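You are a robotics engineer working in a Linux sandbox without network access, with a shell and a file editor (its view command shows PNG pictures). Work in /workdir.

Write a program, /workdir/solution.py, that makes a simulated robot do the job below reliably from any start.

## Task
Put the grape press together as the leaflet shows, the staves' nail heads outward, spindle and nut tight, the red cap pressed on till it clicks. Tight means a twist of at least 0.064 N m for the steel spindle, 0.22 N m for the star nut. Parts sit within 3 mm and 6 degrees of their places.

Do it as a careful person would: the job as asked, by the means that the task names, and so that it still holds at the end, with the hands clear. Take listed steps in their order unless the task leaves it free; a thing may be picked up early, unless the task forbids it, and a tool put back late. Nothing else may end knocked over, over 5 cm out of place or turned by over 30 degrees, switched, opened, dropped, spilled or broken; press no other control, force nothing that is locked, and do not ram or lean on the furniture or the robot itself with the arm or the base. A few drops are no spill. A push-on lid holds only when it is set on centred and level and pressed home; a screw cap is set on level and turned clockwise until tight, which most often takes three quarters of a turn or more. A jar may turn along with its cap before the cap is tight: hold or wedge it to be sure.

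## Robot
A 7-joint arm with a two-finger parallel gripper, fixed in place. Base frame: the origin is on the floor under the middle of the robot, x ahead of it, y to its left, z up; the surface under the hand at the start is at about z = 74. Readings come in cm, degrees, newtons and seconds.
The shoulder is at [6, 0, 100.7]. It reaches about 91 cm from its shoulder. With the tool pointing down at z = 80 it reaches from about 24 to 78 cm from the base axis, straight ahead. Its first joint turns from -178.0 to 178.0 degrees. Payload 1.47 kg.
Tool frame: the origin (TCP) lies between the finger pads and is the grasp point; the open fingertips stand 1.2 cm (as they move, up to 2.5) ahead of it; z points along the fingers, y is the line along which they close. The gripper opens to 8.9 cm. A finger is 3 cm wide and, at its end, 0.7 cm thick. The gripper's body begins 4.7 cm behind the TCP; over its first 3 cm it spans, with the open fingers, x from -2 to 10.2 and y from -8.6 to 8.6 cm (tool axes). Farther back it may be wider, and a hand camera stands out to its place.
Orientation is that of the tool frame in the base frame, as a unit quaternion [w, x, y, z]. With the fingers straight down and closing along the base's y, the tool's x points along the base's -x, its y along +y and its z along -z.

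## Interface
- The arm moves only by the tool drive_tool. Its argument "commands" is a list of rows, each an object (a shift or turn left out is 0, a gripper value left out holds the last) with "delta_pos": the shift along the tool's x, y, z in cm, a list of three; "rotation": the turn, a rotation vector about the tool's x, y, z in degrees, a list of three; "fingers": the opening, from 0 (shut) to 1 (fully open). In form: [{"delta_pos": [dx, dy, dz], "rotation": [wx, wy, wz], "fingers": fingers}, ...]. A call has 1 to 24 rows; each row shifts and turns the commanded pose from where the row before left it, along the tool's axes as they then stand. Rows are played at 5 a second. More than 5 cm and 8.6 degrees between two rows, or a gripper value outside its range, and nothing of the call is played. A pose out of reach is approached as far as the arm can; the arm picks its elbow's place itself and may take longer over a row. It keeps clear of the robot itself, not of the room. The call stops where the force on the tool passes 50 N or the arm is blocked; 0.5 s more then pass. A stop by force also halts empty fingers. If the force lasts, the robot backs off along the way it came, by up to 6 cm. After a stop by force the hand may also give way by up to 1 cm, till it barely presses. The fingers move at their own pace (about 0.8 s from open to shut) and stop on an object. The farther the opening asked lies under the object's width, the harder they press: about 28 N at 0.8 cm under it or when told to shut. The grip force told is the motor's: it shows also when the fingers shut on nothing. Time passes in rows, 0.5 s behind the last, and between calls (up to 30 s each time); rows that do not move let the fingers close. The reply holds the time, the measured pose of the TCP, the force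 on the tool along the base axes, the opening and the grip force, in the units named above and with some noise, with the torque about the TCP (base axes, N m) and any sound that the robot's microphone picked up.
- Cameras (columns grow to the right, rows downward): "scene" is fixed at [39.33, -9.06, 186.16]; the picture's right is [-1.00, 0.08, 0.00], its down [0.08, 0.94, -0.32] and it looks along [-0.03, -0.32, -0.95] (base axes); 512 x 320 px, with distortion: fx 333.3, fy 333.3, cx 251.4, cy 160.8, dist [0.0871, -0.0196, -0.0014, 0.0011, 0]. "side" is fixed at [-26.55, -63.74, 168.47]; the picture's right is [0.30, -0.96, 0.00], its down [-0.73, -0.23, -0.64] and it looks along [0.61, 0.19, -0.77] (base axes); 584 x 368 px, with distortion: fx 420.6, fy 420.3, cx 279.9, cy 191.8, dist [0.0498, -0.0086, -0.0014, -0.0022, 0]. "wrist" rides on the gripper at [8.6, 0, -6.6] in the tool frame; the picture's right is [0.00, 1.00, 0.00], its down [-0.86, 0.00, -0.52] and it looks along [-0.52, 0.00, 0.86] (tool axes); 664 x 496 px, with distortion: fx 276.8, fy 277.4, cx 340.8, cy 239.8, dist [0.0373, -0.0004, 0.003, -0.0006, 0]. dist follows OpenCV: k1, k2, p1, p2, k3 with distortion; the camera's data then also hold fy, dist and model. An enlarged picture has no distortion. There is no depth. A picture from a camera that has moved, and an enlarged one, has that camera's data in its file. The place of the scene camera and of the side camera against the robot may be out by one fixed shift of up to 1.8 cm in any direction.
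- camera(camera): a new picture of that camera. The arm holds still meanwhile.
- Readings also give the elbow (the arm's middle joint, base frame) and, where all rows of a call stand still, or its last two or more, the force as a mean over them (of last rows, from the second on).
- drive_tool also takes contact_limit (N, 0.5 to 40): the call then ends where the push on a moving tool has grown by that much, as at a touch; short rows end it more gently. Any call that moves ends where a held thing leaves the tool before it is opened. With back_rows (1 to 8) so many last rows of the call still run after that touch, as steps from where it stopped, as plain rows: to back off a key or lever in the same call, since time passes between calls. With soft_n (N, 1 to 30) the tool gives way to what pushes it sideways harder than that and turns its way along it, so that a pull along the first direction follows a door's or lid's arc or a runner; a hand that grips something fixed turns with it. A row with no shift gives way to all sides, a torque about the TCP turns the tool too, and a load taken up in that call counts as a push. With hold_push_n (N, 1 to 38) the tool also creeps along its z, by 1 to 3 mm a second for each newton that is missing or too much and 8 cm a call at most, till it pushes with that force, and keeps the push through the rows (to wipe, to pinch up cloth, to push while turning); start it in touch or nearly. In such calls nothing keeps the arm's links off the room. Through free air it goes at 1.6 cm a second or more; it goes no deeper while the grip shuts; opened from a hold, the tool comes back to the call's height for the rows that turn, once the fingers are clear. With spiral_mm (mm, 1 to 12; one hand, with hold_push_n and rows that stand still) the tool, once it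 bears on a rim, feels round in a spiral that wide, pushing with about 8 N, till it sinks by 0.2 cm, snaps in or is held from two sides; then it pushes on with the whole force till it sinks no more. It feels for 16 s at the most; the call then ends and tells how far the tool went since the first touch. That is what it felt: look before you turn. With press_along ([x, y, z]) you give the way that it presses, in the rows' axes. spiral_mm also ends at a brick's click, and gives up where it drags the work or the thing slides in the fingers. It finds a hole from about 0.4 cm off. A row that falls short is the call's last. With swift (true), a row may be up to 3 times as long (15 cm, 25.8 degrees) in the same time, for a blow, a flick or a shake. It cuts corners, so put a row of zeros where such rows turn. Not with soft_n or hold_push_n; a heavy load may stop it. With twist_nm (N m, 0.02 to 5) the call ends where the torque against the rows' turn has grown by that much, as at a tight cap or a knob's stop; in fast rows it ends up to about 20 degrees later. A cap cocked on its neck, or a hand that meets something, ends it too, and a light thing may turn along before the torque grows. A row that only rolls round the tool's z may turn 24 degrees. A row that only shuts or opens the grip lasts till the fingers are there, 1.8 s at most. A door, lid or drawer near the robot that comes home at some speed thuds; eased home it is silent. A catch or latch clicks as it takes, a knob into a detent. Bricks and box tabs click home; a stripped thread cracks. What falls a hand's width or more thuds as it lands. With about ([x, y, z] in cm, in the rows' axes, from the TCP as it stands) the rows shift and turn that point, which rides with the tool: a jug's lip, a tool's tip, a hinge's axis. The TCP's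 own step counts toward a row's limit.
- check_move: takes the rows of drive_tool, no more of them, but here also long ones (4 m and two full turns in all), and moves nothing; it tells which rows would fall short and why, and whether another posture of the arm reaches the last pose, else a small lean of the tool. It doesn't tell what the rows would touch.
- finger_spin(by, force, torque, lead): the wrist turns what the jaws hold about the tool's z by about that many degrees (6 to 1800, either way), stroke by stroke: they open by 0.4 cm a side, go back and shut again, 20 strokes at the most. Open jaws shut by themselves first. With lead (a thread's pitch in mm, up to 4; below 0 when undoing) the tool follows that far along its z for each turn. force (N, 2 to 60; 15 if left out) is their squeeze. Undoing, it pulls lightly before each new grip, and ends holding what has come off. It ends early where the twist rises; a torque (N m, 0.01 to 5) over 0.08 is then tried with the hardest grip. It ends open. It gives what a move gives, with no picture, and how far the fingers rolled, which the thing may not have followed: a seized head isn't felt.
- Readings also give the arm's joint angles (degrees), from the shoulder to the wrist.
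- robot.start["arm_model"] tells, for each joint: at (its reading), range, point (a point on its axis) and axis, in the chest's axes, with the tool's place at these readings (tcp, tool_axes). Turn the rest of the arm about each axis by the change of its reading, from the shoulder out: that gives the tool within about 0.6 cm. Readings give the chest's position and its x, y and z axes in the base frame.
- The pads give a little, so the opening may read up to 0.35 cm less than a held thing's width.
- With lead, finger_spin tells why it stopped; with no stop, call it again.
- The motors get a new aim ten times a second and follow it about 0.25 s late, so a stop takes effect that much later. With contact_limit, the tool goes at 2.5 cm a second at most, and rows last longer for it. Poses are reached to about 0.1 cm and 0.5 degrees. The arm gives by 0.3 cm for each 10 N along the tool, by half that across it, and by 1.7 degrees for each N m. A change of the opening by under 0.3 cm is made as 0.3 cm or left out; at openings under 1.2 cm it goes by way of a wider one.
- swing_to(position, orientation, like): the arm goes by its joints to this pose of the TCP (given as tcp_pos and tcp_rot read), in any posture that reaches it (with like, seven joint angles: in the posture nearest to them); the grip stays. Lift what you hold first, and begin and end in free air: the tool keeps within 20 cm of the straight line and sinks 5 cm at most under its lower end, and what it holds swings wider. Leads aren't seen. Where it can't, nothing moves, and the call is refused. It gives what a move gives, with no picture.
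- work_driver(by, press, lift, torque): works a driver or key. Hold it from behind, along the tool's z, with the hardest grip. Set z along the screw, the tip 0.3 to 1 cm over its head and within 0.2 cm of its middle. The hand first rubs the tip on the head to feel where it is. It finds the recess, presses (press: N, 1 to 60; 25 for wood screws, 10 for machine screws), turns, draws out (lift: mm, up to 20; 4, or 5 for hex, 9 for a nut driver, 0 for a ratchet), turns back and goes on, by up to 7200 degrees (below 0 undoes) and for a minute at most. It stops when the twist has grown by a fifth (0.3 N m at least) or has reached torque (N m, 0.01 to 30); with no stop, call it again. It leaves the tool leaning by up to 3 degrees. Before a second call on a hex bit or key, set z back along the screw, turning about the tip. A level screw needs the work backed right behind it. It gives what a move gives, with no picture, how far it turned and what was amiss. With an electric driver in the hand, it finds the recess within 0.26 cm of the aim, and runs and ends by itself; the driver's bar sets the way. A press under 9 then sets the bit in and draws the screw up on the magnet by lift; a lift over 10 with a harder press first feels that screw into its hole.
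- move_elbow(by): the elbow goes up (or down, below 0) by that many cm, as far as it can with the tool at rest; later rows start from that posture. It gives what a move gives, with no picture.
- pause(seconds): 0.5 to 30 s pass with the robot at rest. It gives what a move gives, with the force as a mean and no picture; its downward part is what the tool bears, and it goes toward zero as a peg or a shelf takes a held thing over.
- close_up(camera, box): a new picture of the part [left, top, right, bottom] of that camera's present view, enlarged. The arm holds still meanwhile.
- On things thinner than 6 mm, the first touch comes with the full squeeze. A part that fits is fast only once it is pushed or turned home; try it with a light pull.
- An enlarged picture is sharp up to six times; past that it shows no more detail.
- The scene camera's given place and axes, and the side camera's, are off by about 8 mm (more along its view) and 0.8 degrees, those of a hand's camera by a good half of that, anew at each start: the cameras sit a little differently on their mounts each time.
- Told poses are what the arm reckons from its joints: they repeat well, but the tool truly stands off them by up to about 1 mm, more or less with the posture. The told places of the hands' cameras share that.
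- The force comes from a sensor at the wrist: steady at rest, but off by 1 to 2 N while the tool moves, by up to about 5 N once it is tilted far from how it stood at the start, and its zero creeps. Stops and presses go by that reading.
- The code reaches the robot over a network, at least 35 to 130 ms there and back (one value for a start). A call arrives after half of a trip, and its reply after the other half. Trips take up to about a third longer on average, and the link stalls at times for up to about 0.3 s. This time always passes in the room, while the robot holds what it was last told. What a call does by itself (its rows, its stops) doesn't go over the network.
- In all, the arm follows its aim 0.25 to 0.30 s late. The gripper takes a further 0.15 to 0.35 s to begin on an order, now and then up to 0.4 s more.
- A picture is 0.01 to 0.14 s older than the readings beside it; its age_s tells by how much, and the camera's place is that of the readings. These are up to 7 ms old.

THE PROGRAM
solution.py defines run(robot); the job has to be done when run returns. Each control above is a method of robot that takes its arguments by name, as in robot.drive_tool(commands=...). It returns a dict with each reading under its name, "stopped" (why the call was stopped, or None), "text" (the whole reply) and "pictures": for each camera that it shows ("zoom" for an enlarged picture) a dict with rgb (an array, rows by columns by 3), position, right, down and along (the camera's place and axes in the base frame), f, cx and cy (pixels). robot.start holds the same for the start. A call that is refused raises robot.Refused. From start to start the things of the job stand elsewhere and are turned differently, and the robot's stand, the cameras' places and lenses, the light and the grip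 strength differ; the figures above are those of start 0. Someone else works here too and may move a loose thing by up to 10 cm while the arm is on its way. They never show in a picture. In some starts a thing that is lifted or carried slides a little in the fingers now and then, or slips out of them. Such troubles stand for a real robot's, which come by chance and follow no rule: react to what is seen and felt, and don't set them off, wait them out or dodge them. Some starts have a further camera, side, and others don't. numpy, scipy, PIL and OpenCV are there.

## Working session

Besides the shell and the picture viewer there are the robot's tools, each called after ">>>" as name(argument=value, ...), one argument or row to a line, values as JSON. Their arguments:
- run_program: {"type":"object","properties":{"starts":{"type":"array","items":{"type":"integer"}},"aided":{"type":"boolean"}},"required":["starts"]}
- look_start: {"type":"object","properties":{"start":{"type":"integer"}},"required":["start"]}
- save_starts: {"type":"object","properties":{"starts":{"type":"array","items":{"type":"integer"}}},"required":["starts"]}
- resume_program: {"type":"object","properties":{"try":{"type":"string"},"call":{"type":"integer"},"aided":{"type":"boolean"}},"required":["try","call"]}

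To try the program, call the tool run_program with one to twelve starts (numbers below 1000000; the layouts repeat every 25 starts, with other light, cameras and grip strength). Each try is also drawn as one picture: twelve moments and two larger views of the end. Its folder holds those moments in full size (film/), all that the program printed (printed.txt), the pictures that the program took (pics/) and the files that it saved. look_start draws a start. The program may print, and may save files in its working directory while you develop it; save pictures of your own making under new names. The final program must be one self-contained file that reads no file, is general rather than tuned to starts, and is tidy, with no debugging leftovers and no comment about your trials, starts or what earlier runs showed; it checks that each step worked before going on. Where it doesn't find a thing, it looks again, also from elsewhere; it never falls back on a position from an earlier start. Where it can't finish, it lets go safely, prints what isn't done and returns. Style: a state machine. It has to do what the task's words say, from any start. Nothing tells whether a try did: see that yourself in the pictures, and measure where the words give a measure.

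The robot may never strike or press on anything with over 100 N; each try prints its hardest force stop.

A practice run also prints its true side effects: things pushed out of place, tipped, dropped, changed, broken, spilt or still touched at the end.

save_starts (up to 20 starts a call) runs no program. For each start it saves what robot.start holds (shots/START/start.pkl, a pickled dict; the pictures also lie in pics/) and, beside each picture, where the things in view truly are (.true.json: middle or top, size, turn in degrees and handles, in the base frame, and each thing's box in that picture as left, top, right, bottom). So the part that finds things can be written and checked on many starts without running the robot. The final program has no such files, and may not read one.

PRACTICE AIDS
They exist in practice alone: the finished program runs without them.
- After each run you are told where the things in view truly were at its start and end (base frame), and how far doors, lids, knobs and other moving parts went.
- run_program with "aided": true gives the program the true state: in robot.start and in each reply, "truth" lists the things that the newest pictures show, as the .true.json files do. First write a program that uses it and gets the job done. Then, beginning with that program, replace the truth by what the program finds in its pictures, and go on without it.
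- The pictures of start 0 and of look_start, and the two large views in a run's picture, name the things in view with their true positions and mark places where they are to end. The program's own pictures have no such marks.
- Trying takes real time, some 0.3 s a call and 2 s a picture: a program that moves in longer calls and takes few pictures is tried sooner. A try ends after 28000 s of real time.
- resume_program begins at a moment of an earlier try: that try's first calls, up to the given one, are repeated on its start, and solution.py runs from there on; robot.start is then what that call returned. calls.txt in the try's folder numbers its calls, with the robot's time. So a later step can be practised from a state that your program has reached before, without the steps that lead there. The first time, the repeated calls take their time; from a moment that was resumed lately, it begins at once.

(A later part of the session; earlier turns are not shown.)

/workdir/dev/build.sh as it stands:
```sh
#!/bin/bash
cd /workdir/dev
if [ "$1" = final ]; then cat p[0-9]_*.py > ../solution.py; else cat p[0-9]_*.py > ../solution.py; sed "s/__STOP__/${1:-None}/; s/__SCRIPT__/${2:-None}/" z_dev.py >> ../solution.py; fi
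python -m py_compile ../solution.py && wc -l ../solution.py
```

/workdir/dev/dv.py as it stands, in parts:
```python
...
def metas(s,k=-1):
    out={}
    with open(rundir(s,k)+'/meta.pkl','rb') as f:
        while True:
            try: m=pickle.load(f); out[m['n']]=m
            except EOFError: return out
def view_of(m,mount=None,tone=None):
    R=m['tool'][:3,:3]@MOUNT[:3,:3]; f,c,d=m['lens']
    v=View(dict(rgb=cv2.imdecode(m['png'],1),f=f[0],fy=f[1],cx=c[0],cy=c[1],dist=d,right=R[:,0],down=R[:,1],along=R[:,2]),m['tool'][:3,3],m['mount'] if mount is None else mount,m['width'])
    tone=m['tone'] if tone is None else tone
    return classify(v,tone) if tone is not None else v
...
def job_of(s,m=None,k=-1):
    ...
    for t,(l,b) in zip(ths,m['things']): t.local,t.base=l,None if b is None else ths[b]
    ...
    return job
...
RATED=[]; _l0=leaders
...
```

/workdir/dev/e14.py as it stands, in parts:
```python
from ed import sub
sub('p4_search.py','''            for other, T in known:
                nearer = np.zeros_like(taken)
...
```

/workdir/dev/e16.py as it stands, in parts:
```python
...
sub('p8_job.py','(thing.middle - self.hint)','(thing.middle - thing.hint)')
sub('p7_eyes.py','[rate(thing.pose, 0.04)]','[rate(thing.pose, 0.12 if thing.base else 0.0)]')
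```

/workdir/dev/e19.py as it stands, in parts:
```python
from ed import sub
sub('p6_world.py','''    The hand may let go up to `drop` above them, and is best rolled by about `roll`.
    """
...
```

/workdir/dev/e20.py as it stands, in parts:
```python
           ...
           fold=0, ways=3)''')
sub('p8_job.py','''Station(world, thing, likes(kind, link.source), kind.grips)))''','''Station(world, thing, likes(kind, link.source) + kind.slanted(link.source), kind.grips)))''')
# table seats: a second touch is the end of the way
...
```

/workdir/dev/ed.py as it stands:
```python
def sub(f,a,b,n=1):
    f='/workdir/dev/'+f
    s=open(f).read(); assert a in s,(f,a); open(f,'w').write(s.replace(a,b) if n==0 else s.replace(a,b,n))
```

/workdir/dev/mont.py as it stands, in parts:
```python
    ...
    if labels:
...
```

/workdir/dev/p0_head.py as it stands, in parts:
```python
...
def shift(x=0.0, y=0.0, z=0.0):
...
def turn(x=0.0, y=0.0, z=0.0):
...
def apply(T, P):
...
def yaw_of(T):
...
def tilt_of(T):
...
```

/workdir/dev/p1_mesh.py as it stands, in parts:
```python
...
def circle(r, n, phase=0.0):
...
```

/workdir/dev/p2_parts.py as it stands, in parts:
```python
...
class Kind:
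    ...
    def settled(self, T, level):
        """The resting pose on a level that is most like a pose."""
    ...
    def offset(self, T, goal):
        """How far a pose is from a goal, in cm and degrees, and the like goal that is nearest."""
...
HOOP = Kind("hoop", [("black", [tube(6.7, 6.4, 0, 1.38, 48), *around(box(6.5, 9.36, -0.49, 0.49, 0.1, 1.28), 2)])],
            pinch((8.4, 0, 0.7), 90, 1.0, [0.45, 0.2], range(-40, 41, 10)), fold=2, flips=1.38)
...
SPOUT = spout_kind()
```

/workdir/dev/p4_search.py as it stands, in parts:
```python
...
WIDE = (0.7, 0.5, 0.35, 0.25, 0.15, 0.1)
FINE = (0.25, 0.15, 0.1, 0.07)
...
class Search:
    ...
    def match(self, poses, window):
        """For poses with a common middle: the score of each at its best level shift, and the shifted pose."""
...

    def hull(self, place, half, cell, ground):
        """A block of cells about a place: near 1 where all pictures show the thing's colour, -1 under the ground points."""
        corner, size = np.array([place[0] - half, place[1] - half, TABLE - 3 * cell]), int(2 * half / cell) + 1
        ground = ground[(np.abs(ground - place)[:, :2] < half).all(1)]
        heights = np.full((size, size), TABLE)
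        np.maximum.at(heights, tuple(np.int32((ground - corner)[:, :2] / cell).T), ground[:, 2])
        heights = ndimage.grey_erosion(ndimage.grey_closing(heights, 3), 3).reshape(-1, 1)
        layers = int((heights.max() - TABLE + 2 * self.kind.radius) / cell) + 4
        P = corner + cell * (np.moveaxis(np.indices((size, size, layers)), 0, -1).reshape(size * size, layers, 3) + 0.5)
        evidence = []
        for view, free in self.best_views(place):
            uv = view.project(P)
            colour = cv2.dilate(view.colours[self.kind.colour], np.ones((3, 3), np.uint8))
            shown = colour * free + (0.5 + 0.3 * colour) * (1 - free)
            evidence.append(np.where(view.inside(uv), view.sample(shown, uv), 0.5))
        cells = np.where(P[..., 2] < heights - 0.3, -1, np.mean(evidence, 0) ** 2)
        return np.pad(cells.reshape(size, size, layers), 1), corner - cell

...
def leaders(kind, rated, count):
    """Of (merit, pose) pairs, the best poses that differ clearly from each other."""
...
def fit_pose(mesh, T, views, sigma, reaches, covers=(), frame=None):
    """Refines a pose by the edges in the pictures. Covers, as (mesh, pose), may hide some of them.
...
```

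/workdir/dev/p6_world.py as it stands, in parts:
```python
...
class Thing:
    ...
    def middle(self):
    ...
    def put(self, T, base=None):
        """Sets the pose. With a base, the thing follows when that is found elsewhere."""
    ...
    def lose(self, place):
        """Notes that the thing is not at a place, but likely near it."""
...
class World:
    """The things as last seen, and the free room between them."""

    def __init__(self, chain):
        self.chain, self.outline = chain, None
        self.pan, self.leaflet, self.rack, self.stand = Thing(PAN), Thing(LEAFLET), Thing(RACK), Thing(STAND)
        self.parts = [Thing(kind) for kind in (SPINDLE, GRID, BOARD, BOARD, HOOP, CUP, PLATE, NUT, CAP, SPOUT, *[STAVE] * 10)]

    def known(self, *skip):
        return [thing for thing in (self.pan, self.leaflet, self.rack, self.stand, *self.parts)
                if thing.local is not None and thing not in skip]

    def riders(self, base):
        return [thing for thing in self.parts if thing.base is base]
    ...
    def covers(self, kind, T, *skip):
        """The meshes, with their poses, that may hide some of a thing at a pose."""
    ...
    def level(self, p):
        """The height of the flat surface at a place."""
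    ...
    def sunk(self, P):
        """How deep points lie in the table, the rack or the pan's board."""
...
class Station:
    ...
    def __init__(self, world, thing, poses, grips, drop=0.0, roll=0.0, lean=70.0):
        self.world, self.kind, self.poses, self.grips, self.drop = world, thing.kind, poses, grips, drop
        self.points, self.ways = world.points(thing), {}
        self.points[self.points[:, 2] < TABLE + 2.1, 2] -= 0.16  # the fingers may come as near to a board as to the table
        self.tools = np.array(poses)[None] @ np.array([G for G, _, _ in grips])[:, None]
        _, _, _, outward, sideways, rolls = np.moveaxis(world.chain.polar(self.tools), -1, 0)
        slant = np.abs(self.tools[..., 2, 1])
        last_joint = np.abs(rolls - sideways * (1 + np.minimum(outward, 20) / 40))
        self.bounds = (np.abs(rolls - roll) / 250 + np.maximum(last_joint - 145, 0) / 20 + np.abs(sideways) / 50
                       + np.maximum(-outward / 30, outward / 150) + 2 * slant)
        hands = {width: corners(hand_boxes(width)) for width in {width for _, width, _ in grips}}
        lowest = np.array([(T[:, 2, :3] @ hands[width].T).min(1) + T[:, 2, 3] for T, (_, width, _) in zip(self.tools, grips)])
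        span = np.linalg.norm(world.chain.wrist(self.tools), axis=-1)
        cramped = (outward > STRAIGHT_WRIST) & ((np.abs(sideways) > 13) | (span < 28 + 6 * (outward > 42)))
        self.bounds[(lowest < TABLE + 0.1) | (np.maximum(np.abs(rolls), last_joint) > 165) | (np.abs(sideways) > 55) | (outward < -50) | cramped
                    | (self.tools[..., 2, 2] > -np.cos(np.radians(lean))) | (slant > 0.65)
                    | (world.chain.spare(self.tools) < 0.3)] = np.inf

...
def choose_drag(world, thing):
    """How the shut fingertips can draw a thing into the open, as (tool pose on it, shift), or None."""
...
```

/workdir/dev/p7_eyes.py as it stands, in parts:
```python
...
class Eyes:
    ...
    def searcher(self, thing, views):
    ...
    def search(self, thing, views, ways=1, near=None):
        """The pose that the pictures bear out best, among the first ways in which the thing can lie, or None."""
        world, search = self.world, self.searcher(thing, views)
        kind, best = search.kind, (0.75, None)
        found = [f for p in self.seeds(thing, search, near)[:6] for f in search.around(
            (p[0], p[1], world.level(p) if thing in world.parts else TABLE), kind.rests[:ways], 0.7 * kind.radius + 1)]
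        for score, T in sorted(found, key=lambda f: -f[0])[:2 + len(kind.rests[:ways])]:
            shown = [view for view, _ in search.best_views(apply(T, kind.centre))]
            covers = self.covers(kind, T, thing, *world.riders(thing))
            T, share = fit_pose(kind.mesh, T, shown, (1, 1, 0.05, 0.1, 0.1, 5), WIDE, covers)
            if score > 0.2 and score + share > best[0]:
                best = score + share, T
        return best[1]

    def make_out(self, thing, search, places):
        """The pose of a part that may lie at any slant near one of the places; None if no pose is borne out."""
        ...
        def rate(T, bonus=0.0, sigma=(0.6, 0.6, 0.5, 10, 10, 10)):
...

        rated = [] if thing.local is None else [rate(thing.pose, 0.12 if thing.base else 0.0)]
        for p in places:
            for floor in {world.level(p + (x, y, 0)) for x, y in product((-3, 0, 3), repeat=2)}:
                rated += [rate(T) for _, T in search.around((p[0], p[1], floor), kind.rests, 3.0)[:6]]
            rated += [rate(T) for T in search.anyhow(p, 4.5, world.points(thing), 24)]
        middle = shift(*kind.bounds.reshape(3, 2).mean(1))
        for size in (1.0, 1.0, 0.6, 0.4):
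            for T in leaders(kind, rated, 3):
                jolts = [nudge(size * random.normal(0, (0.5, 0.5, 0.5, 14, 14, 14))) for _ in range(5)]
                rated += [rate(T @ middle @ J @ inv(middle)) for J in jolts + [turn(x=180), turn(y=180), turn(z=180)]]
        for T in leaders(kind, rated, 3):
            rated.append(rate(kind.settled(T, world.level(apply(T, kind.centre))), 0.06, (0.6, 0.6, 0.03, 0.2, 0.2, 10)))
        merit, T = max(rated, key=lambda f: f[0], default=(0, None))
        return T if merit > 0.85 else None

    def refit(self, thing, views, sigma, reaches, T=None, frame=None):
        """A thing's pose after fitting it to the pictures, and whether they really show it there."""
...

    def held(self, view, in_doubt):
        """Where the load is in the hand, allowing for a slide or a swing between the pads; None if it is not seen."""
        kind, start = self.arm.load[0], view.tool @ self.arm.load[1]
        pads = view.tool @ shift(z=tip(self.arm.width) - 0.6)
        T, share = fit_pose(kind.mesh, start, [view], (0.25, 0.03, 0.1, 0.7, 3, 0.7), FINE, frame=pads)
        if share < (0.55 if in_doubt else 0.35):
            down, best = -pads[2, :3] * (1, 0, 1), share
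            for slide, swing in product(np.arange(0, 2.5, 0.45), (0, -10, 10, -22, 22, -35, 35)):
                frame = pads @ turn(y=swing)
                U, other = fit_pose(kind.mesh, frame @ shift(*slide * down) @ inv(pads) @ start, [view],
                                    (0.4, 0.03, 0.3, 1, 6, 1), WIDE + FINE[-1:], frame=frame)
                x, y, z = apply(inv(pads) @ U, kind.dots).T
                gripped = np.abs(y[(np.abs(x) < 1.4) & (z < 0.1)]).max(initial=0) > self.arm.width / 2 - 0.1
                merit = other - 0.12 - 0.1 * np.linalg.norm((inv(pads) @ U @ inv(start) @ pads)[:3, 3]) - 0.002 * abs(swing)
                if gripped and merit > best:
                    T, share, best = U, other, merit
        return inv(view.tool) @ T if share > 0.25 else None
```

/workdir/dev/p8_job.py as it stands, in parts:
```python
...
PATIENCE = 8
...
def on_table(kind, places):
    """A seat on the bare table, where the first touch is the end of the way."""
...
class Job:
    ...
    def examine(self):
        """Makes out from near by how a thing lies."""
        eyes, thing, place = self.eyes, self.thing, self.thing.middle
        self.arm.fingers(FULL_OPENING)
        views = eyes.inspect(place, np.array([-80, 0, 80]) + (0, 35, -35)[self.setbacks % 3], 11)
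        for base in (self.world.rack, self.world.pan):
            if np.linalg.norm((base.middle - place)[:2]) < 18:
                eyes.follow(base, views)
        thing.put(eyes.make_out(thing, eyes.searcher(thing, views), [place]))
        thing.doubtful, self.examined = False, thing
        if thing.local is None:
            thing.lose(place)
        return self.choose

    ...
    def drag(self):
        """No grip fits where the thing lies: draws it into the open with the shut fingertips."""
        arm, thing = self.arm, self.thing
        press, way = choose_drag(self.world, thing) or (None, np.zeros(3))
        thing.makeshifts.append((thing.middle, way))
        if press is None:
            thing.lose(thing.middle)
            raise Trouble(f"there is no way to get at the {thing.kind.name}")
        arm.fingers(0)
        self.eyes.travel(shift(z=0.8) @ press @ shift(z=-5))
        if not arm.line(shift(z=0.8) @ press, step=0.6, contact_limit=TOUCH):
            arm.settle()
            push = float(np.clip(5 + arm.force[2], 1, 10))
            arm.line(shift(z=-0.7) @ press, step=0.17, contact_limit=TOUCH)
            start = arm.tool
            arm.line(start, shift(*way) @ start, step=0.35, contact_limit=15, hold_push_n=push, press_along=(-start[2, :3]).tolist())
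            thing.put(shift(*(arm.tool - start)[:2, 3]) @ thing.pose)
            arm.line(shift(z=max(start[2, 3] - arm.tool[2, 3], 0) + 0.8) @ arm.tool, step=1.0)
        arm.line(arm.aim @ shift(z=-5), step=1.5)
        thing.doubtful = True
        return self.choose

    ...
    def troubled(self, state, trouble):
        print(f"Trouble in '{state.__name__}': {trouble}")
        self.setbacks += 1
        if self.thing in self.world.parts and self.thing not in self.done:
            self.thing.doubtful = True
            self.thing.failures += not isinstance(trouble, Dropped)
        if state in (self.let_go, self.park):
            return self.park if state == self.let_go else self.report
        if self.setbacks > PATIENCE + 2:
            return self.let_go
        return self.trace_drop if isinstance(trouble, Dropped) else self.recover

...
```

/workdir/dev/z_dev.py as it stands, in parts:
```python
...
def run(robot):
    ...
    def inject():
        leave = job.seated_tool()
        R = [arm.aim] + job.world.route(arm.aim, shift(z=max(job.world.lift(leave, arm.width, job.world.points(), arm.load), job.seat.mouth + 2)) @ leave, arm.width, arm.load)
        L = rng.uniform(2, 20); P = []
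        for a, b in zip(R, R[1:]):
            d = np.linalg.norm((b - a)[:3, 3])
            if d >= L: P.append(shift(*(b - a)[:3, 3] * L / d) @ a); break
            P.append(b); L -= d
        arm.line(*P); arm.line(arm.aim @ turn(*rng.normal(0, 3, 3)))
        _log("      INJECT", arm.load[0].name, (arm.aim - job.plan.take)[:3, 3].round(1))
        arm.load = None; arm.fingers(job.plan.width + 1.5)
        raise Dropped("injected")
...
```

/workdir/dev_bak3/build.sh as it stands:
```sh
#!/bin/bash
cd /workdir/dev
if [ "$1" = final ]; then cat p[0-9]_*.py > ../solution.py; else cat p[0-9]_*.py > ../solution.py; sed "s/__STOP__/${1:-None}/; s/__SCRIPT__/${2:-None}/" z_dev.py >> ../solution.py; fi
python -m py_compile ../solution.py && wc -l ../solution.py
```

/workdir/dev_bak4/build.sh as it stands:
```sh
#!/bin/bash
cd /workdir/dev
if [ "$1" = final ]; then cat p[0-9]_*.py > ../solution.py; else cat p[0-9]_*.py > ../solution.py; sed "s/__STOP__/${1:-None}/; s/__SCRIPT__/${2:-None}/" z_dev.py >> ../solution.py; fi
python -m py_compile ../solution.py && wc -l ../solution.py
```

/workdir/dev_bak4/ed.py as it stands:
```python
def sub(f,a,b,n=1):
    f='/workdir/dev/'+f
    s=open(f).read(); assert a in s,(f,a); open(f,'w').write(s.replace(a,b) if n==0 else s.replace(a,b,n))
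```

```bash
cd /workdir/dev; cat > e21.py <<'E'
from ed import sub
# yaw sweep for the hoop
sub('p4_search.py','''    def hull(self, place, half, cell, ground):''','''    def spun(self, T):
        """The hoop's pose, turned about its axis until its handles match best; any other thing's pose as it is."""
        if self.kind is not HOOP:
            return T
        return max(self.match([T @ turn(z=a) for a in range(0, 180, 2)], 0), key=lambda f: f[0])[1]

    def hull(self, place, half, cell, ground):''')
sub('p7_eyes.py','''            T, share = fit_pose(kind.mesh, T, shown, (1, 1, 0.05, 0.1, 0.1, 5), WIDE, covers)
            if score > 0.2 and score + share > best[0]:
                best = score + share, T
''','''            T, share = fit_pose(kind.mesh, T, shown, (1, 1, 0.05, 0.1, 0.1, 5), WIDE, covers)
            if score > 0.2 and score + share > best[0]:
                best = score + share, search.spun(T)
''')
sub('p7_eyes.py','''        return T if merit > 0.85 else None
''','''        return search.spun(T) if merit > 0.85 else None
''')
# snags
sub('p6_world.py','''    """The things as last seen, and the free room between them."""

    def __init__(self, chain):
        self.chain, self.outline = chain, None
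''','''    """The things as last seen, the free room between them, and the tool poses at which a grip has failed (snags)."""

    def __init__(self, chain):
        self.chain, self.outline, self.snags = chain, None, []
''')
sub('p6_world.py','''        hands = {width:''','''        for snag in world.snags:
            self.bounds += 2 * (np.abs((self.tools - snag) * (3, 3, 3, 1)).max((2, 3)) < 1.2)
        hands = {width:''')
sub('p8_job.py','''        if state in (self.let_go, self.park):
''','''        if state == self.grasp:
            self.world.snags.append(self.plan.take)
        if state == self.examine and self.thing.local is not None:
            self.thing.lose(self.thing.middle)
        if state in (self.let_go, self.park):
''')
sub('p8_job.py','''        thing.put(eyes.make_out(thing, eyes.searcher(thing, views), [place]))
''','''        if thing.failures:
            eyes.refresh(views, place, thing, *self.done)
        thing.put(eyes.make_out(thing, eyes.searcher(thing, views), [place]))
''')
sub('p7_eyes.py','''    def held(self, view, in_doubt):''','''    def refresh(self, views, place, *skip):
        """Notes where loose parts near a place have gone, if the pictures show them elsewhere."""
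        for thing in self.world.known(*skip):
            if thing in self.world.parts and thing.base is None and np.linalg.norm((thing.middle - place)[:2]) < 22:
                if self.refit(thing, views, (0.3, 0.3, 0.03, 0.2, 0.2, 3), WIDE)[1] < 0.45:
                    T = self.search(thing, views, None, thing.middle)
                    if T is not None:
                        thing.put(T)
                        thing.doubtful = True

    def held(self, view, in_doubt):''')
sub('p8_job.py','''        press, way = choose_drag(self.world, thing) or (None, np.zeros(3))
''','''        press, way = len(thing.makeshifts) < 2 * PATIENCE and choose_drag(self.world, thing) or (None, np.zeros(3))
''')
E
python e21.py; cat > t43.py <<'E'
from dv import *
import time
for r,ns,ref in (('031_start130',(182,183,184),189),('031_start126',(117,118,119),124),('031_start127',(87,88,89),90),('031_start135',(104,105,106),107)):
    M=metas(r); j=job_of(r,M[ns[-1]]); th=j.world.parts[4]; V=[view_of(M[n]) for n in ns]; t=time.time()
    j.eyes.refresh(V,th.middle,th,*j.done); t1=time.time()-t
    T=j.eyes.make_out(th,j.eyes.searcher(th,V),[th.middle]); R=job_of(r,M[ref+1 if M[ref+1]['things'][8][0] is not None else ref]).world.parts[4].pose
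    print(r,HOOP.offset(T,R)[:2],round(t1,1),[(p.kind.name,p.middle.round(1),round(tilt_of(p.pose))) for p in j.world.parts if p.doubtful and p.local is not None and p.kind is not SPOUT])
E
python t43.py
```

```text
031_start130 (np.float64(0.05203128277672041), np.float64(1.8970797990201387)) 0.0 []Traceback (most recent call last):
  File "/workdir/dev/t43.py", line 7, in <module>
    print(r,HOOP.offset(T,R)[:2],round(t1,1),[(p.kind.name,p.middle.round(1),round(tilt_of(p.pose))) for p in j.world.parts if p.doubtful and p.local is not None and p.kind is not SPOUT])
            ~~~~~~~~~~~^^^^^
  File "/workdir/dev/p2_parts.py", line 109, in offset
    angles = [np.linalg.norm(rotvec(inv(G) @ T)) for G in likes]
                                    ~~~~~~~^~~
ValueError: matmul: Input operand 1 does not have enough dimensions (has 0, gufunc core with signature (n?,k),(k,m?)->(n?,m?) requires 1)
```

```bash
cd /workdir/dev; sed -i 's/    print(r,HOOP.offset(T,R)\[:2\]/    print(r,[(round(m,2),round(yaw_of(X))) for m,X in top(HOOP)],T is None or R is None or HOOP.offset(T,R)[:2]/' t43.py; python t43.py; W=420 H=330 python sh.py 031_start126:117,118,119
```

```text
031_start130 [(1.11, 7), (1.1, 81), (1.07, 39)] (np.float64(0.05203128277672041), np.float64(1.8970797990201387)) 0.1 []
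031_start126 [(0.8, -153), (0.64, -66), (0.61, 2)] True 0.0 []
031_start127 [(1.13, -61), (1.12, -80), (1.09, -30)] (np.float64(0.05400084836100699), np.float64(2.1379098918093495)) 0.0 []
031_start135 [(1.18, -3), (1.1, -39), (1.06, -100)] (np.float64(0.04065274120680373), np.float64(1.971816759244272)) 2.2 [('pressing board', array([75.2, 11.3, 76.5]), 0)]
```

View /workdir/tmp/m.png

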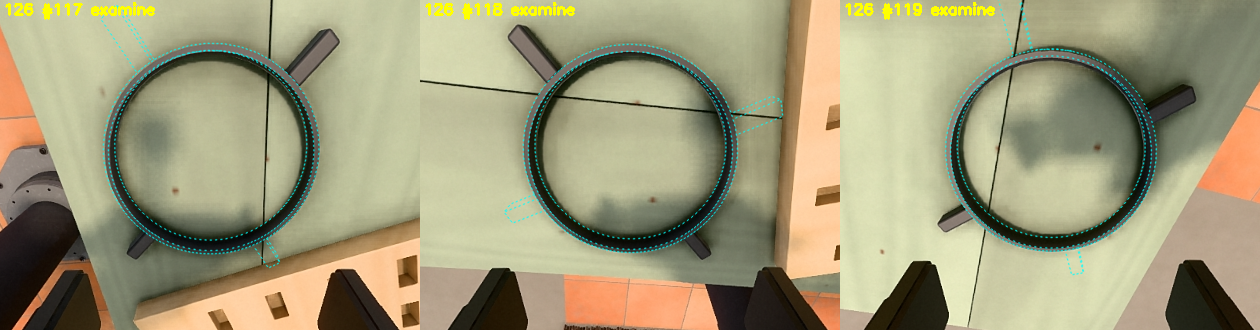

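```bash
cd /workdir/dev; sed -n 1,94p p4_search.py; python - <<'E'
from dv import *
M=metas('031_start126'); ims=[]
for n in (117,118,119):
    v=view_of(M[n]); ims.append(np.vstack([v.rgb[40:400,120:550],np.dstack([(v.colours['black'][40:400,120:550]*255).astype(np.uint8)]*3)]))
cv2.imwrite('/workdir/tmp/m.png',np.hstack(ims)[...,::-1])
E
```

```text
# ---------------------------------------------------------------- finding things by colour and outline

MARKS = np.array([(9, 0, 8), (-9, 0, 8), (0, 9, 8), (0, -9, 8), (0, 0, 0)])
WIDE = (0.7, 0.5, 0.35, 0.25, 0.15, 0.1)
FINE = (0.25, 0.15, 0.1, 0.07)


def ramp(x, a, b):
    return np.clip((x - a) / (b - a), 0, 1)


def log_colours(view):
    return np.log(cv2.GaussianBlur(view.rgb.astype(np.float32), (0, 0), 1.0) + 8)


def table_tone(views):
    """The table's colour under this light: the greenest large part of the pictures."""
    L = np.vstack([log_colours(view)[20:300:2, ::2].reshape(-1, 3) for view in views])
    green = L @ (-0.5, 1, -0.5)
    return np.median(L[green > np.percentile(green, 65)], 0).astype(np.float32)


def classify(view, tone):
    """How much each pixel looks like each material, and which pixels the hand leaves free."""
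    r, g, b = np.moveaxis(log_colours(view) - tone, 2, 0)
    u, v, light = r - g, b - g, (r + g + b) / 3
    warm, cool = u - 0.1, v - 0.12
    green = ramp(u + v, 0.15, 0.07) * ramp(u, 0.2, 0.1) * ramp(u, -0.28, -0.16) * ramp(light, -1.3, -0.9)
    neutral = ramp(np.hypot(warm, cool), 0.26, 0.16) * ramp(u + v, 0.07, 0.15)
    wood = ramp(u, 0.08, 0.16) * ramp(u, 1.0, 0.75) * ramp(-cool - 0.55 * warm, 0.0, 0.1)
    oak = ramp(np.abs(u - 0.335 + 0.16 * v) / (0.02 + 0.06 * np.abs(v)), 1.35, 0.85) * ramp(v, -0.2, -0.32)
    dark = ramp(light, -0.45, -0.85) * ramp(np.hypot(warm, cool), 0.6, 0.4) * (1 - 0.6 * green)
    free = 1 - cv2.dilate(view.silhouette(view.hand, view.tool), np.ones((7, 7), np.uint8))
    view.colours = {
        "table": green, "grey": neutral * ramp(light, -1.3, -0.9), "white": neutral * ramp(light, -0.15, 0.15),
        "paper": neutral * ramp(light, -0.45, -0.15), "wood": wood, "oak": oak,
        "red": np.maximum(ramp(warm, 0.06, 0.2) * ramp(-cool - 0.55 * warm, 0.03, -0.05), ramp(u, 0.8, 1.0)),
        "black": np.maximum(dark, neutral * ramp(light, -0.15, -0.45)),
        "blue": ramp(cool - warm, 0.2, 0.4) * ramp(v, 0.15, 0.3), "free": free.astype(np.float32)}
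    return view


def plane_grid(middle, half, scale, z):
    steps = np.arange(-half, half + 1) / scale
    x, y = np.meshgrid(middle[0] + steps, middle[1] + steps)
    return np.dstack([x, y, np.full_like(x, z)])


def table_outline(views):
    """The corners of the green table top, as far as the pictures show it."""
    grid = plane_grid(np.mean([view.cam[:2, 3] for view in views], 0), 80, 1.0, TABLE)
    green = np.max([view.sample(view.colours["table"], uv) * view.inside(uv)
                    for view in views for uv in [view.project(grid)]], 0) > 0.6
    labels, count = ndimage.label(ndimage.binary_opening(green, iterations=2))
    if not count:
        return None
    sizes = ndimage.sum(green, labels, range(1, count + 1))
    keep = np.isin(labels, 1 + np.nonzero(sizes > 0.1 * sizes.max())[0])
    return cv2.convexHull(grid[keep, :2].astype(np.float32))


def find_leaflet(views, pan):
    """The pose of the leaflet that stands behind the press, from the line where it meets the table."""
    x, y = np.meshgrid(np.arange(-50, 51) / 2, np.arange(-6, 7) / 2)
    paper = (np.abs(x) < 21.5) & (y > 0)
    kernel = (paper / paper.sum() - ~paper / (~paper).sum()).astype(np.float32)
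    grid, best = plane_grid((0, 0), 110, 2.0, 0.3)[50:-50], (0.5, None)
    for yaw in range(-40, 41, 2):
        frame = pan @ flat(10, 22, 0, yaw)
        total, count = np.zeros((2, *grid.shape[:2]), np.float32)
        for view in views:
            uv = view.project(apply(frame, grid))
            seen = view.sample(view.colours["free"], uv) * view.inside(uv)
            total += seen * view.sample(view.colours["paper"] - view.colours["table"], uv)
            count += seen
        score = cv2.filter2D(total / np.maximum(count, 1), -1, kernel, borderType=cv2.BORDER_CONSTANT)
        if score.max() > best[0]:
            best = score.max(), frame @ shift(*grid.reshape(-1, 3)[score.argmax(), :2])
    return best[1]


class Search:
    """Looks for one kind of thing in pictures by matching its silhouette to the pixels of its colour.

    Things in `known`, as (kind, pose), are blanked out; of the pan and the rack, only what shows that colour.
    """

    def __init__(self, kind, views, known=()):
        self.kind, self.views = kind, views
        self.scale = float(np.clip(28 / kind.radius, 1.5, 7))
        self.free = []
        for view in views:
            taken = np.zeros((view.h, view.w), np.uint8)
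            for other, T in sorted(known, key=lambda entry: entry[0] in (PAN, RACK)):
```

View /workdir/tmp/m.png

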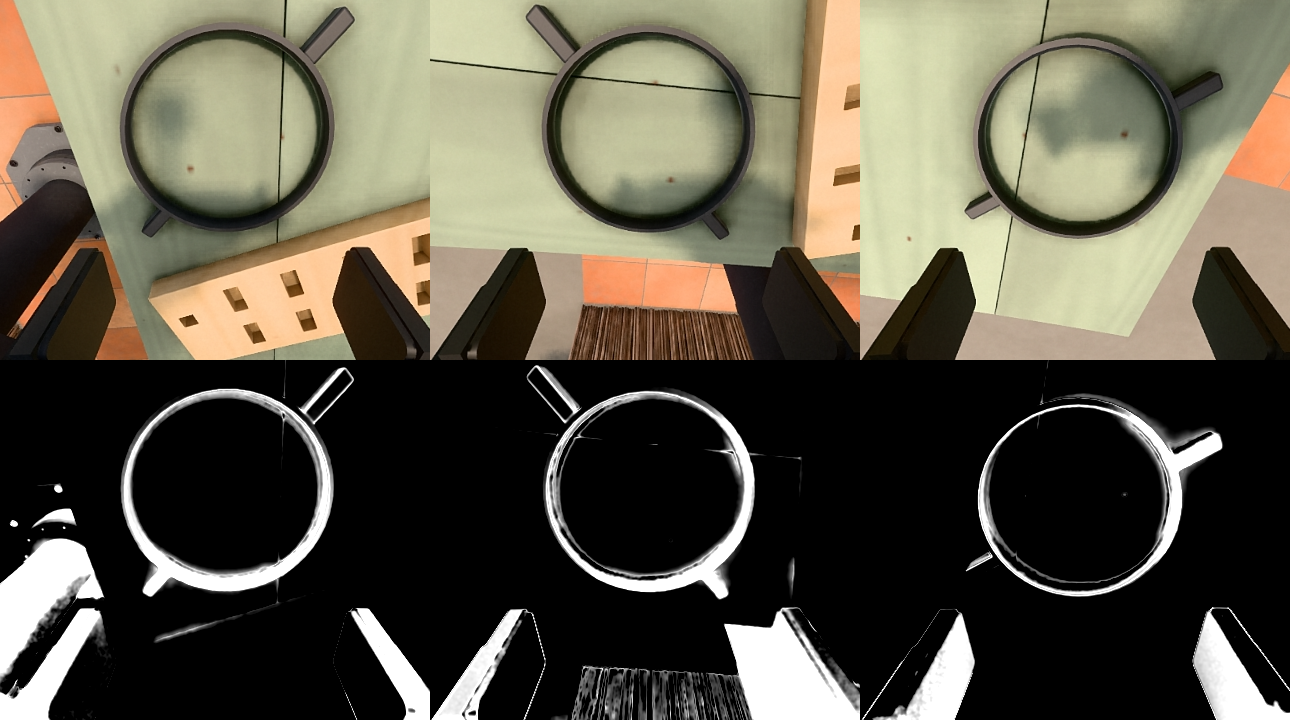

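```bash
cd /workdir/dev; cat > e22.py <<'E'
from ed import sub
sub('p7_eyes.py','''        return search.spun(T) if merit > 0.85 else None
''','''        return T if merit > 0.85 else None
''')
sub('p7_eyes.py','''            rated.append(rate(kind.settled(T, world.level(apply(T, kind.centre))), 0.06, (0.6, 0.6, 0.03, 0.2, 0.2, 10)))
''','''            resting = search.spun(kind.settled(T, world.level(apply(T, kind.centre))))
            rated.append(rate(resting, 0.06, (0.6, 0.6, 0.03, 0.2, 0.2, 10)))
''')
E
python e22.py; python t43.py; python - <<'E'
from dv import *
r='031_start126'; M=metas(r); j=job_of(r,M[119]); th=j.world.parts[4]; V=[view_of(M[n]) for n in (117,118,119)]
print(th.middle, yaw_of(th.pose), j.world.on_table(th.middle), j.world.level(th.middle))
R=job_of(r,M[124]).world.parts[4].pose; print(apply(R,HOOP.centre),yaw_of(R))
s=j.eyes.searcher(th,V); print(s.match([R],0)[0][0], fit_pose(HOOP.mesh,R,V,(0.6, 0.6, 0.03, 0.2, 0.2, 10),WIDE+FINE[-1:])[1], j.world.sunk(apply(R,HOOP.mesh.V)))
E
```

```text
031_start130 [(1.2, 141), (1.03, 82), (np.float64(0.62), 14)] (np.float64(0.050175091722922775), np.float64(1.2871430132264106)) 0.2 []
031_start126 [(0.8, -153), (0.64, -66), (0.61, 2)] True 0.0 []
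031_start127 [(1.23, 93), (1.06, -114), (np.float64(0.92), -31)] (np.float64(0.056394543841416594), np.float64(0.16723291584497332)) 0.0 []
031_start135 [(1.18, -3), (1.04, -39), (1.01, -100)] (np.float64(0.04065629076065713), np.float64(0.06765070756872199)) 2.0 [('pressing board', array([75.2, 11.3, 76.5]), 0)]
[11.275 63.67  74.678] 89.0902860084375 10.1542250942149 74.0
[11.242 64.018 74.667] -90.51092964404523
0.522092342376709 0.805373985523141 0.05327689196707297
```

```bash
cd /workdir/dev; python - <<'E'
from dv import *
r='031_start126'; M=metas(r); j=job_of(r,M[119]); th=j.world.parts[4]; V=[view_of(M[n]) for n in (117,118,119)]
R=job_of(r,M[124]).world.parts[4].pose
s=j.eyes.searcher(th,V); cov=j.eyes.covers(HOOP,R,th)
for T0 in (R,th.pose):
  for sig in ((0.6, 0.6, 0.03, 0.2, 0.2, 10),(0.6, 0.6, 0.5, 10,10, 10)):
    for re in ((0.9,0.7)+WIDE+FINE[-1:],WIDE+FINE[-1:],FINE):
        T,sh=fit_pose(HOOP.mesh,T0,V,sig,re,cov); print(sig[2],re[0],round(sh,2),apply(T,HOOP.centre).round(2),round(yaw_of(T)),round(tilt_of(T),1),round(s.match([T],0)[0][0],2))
j.eyes.make_out(th,s,[th.middle])
for m,T in sorted(RATED[0],key=lambda f:-f[0])[:6]+RATED[0][-3:]+RATED[0][:1]: print(round(m,2),apply(T,HOOP.centre).round(2),round(yaw_of(T)),round(tilt_of(T),1))
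E
```

```text
0.03 0.9 0.81 [11.2  64.01 74.67] -91 0.4 0.52
0.03 0.7 0.81 [11.2  64.01 74.67] -91 0.4 0.52
0.03 0.25 0.81 [11.2  64.01 74.67] -91 0.4 0.52
0.5 0.9 0.79 [11.17 64.03 74.64] -91 1.5 0.53
0.5 0.7 0.8 [11.18 64.01 74.68] -91 0.8 0.53
0.5 0.25 0.81 [11.19 64.01 74.67] -91 0.7 0.53
0.03 0.9 0.55 [11.15 63.66 74.69] 89 0.0 0.48
0.03 0.7 0.55 [11.15 63.67 74.68] 89 0.0 0.48
0.03 0.25 0.47 [11.25 63.69 74.67] 89 0.1 0.49
0.5 0.9 0.61 [11.2  63.73 74.35] 89 3.8 0.55
0.5 0.7 0.57 [11.16 63.72 74.45] 89 2.6 0.56
0.5 0.25 0.55 [11.24 63.71 74.63] 89 1.5 0.48
0.8 [11.15 63.67 74.7 ] -153 180.0
0.64 [10.32 58.16 87.88] -66 140.1
0.64 [10.32 58.16 87.88] 114 140.1
0.64 [10.31 58.15 87.88] -176 39.9
0.63 [10.43 58.3  88.02] 115 139.1
0.63 [10.43 58.3  88.02] 3 40.9
0.26 [10.54 58.28 74.69] -36 180.0
0.31 [11.38 57.29 74.69] 39 0.0
0.8 [11.15 63.67 74.7 ] -153 180.0
0.59 [11.2  63.73 74.35] 89 3.8
```

```bash
cd /workdir/dev; cat > e23.py <<'E'
from ed import sub
sub('p7_eyes.py','''        for T in leaders(kind, rated, 3):
            resting = search.spun(kind.settled(T, world.level(apply(T, kind.centre))))
            rated.append(rate(resting, 0.06, (0.6, 0.6, 0.03, 0.2, 0.2, 10)))
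''','''        for T in leaders(kind, rated, 3) + [T for _, T in rated[:1]]:
            resting = search.spun(kind.settled(T, world.level(apply(T, kind.centre))))
            rated += [rate(shift(*aside) @ resting, 0.06, (0.6, 0.6, 0.03, 0.2, 0.2, 10)) for aside in [(0, 0), *circle(0.35, 4)]]
''')
E
python e23.py; time python t43.py; cat t37.py | head -30
```

```text
031_start130 [(1.2, 180), (1.03, 82), (np.float64(0.62), 14)] (np.float64(0.05019877313078127), np.float64(1.2875060852578153)) 0.0 []
031_start126 [(1.07, 38), (0.64, -66), (0.61, 2)] (np.float64(0.04524118057191203), np.float64(0.3740787755225588)) 0.0 []
031_start127 [(1.23, 40), (1.06, -114), (np.float64(0.92), -31)] (np.float64(0.05614555593108262), np.float64(0.16595915374180323)) 0.0 []
031_start135 [(1.18, -3), (1.04, -39), (1.01, -100)] (np.float64(0.04062995952779802), np.float64(0.06540312190282509)) 2.1 [('pressing board', array([75.2, 11.3, 76.5]), 0)]
from dv import *
from cases import *
import time
rng=np.random.default_rng(0)
def chain_of(job):
    th=job.thing; w=job.world; kind=th.kind; c=w.chain; seat=job.seat; out=[]
    job.done=[o for o in w.parts if o.base is w.pan]
    for _ in range(8):
        t=time.time(); job.seat=seat
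        try: nxt=job.prepare(); p=job.plan
        except Trouble as e:
            out.append('WAIT[%.0fs]'%(time.time()-t))
            for o in w.parts:
                if o is not th and o.kind is kind and o.base is not w.pan: o.put(None); job.done.append(o)
            continue
        if nxt==job.drag:
            t1=time.time(); d=choose_drag(w,th)
            if d is None: out.append('NOWAY[%.0fs]'%(time.time()-t)); break
            out.append('DRAG%s %.0f[%.0f+%.0fs]'%(c.polar(d[0])[3:].round(),np.linalg.norm(d[1]),t1-t,time.time()-t1)); th.put(shift(*d[1])@th.pose); continue
        a,b=c.polar(p.take).round().astype(int),c.polar(p.leave).round().astype(int); s=job.seat
        out.append(f"{'~'*p.loose}w{p.width:.1f}({a[3]},{a[4]},{a[5]}|{b[3]},{b[4]},{b[5]})>{s.base.kind.name if s.base else int(tilt_of(p.target))}[{time.time()-t:.0f}s]")
        if s is seat: break
        th.put(p.target if s.base else shift(*rng.normal(0,.15,2))@shift(*p.target[:3,3])@turn(z=rng.normal(0,1.5))@shift(*-p.target[:3,3])@p.target,s.base)
    return ' '.join(out)
if __name__=='__main__':
  C=cases('029')
  for k in map(int,sys.argv[1:]):
    job,M=state_after(*C[k]); print(k,chain_of(job),flush=True)
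real	1m39.453s
user	1m54.444s
sys	0m0.500s
```

```bash
cd /workdir/dev; sed -i 's/        leave = job.seated_tool()$/        leave = job.seated_tool()/' z_dev.py; ./build.sh None "[1,2,-14,-15,-18,19,-20]"; rm -rf ../dev_bak5; cp -r ../dev ../dev_bak5
```

```text
2402 ../solution.py
```

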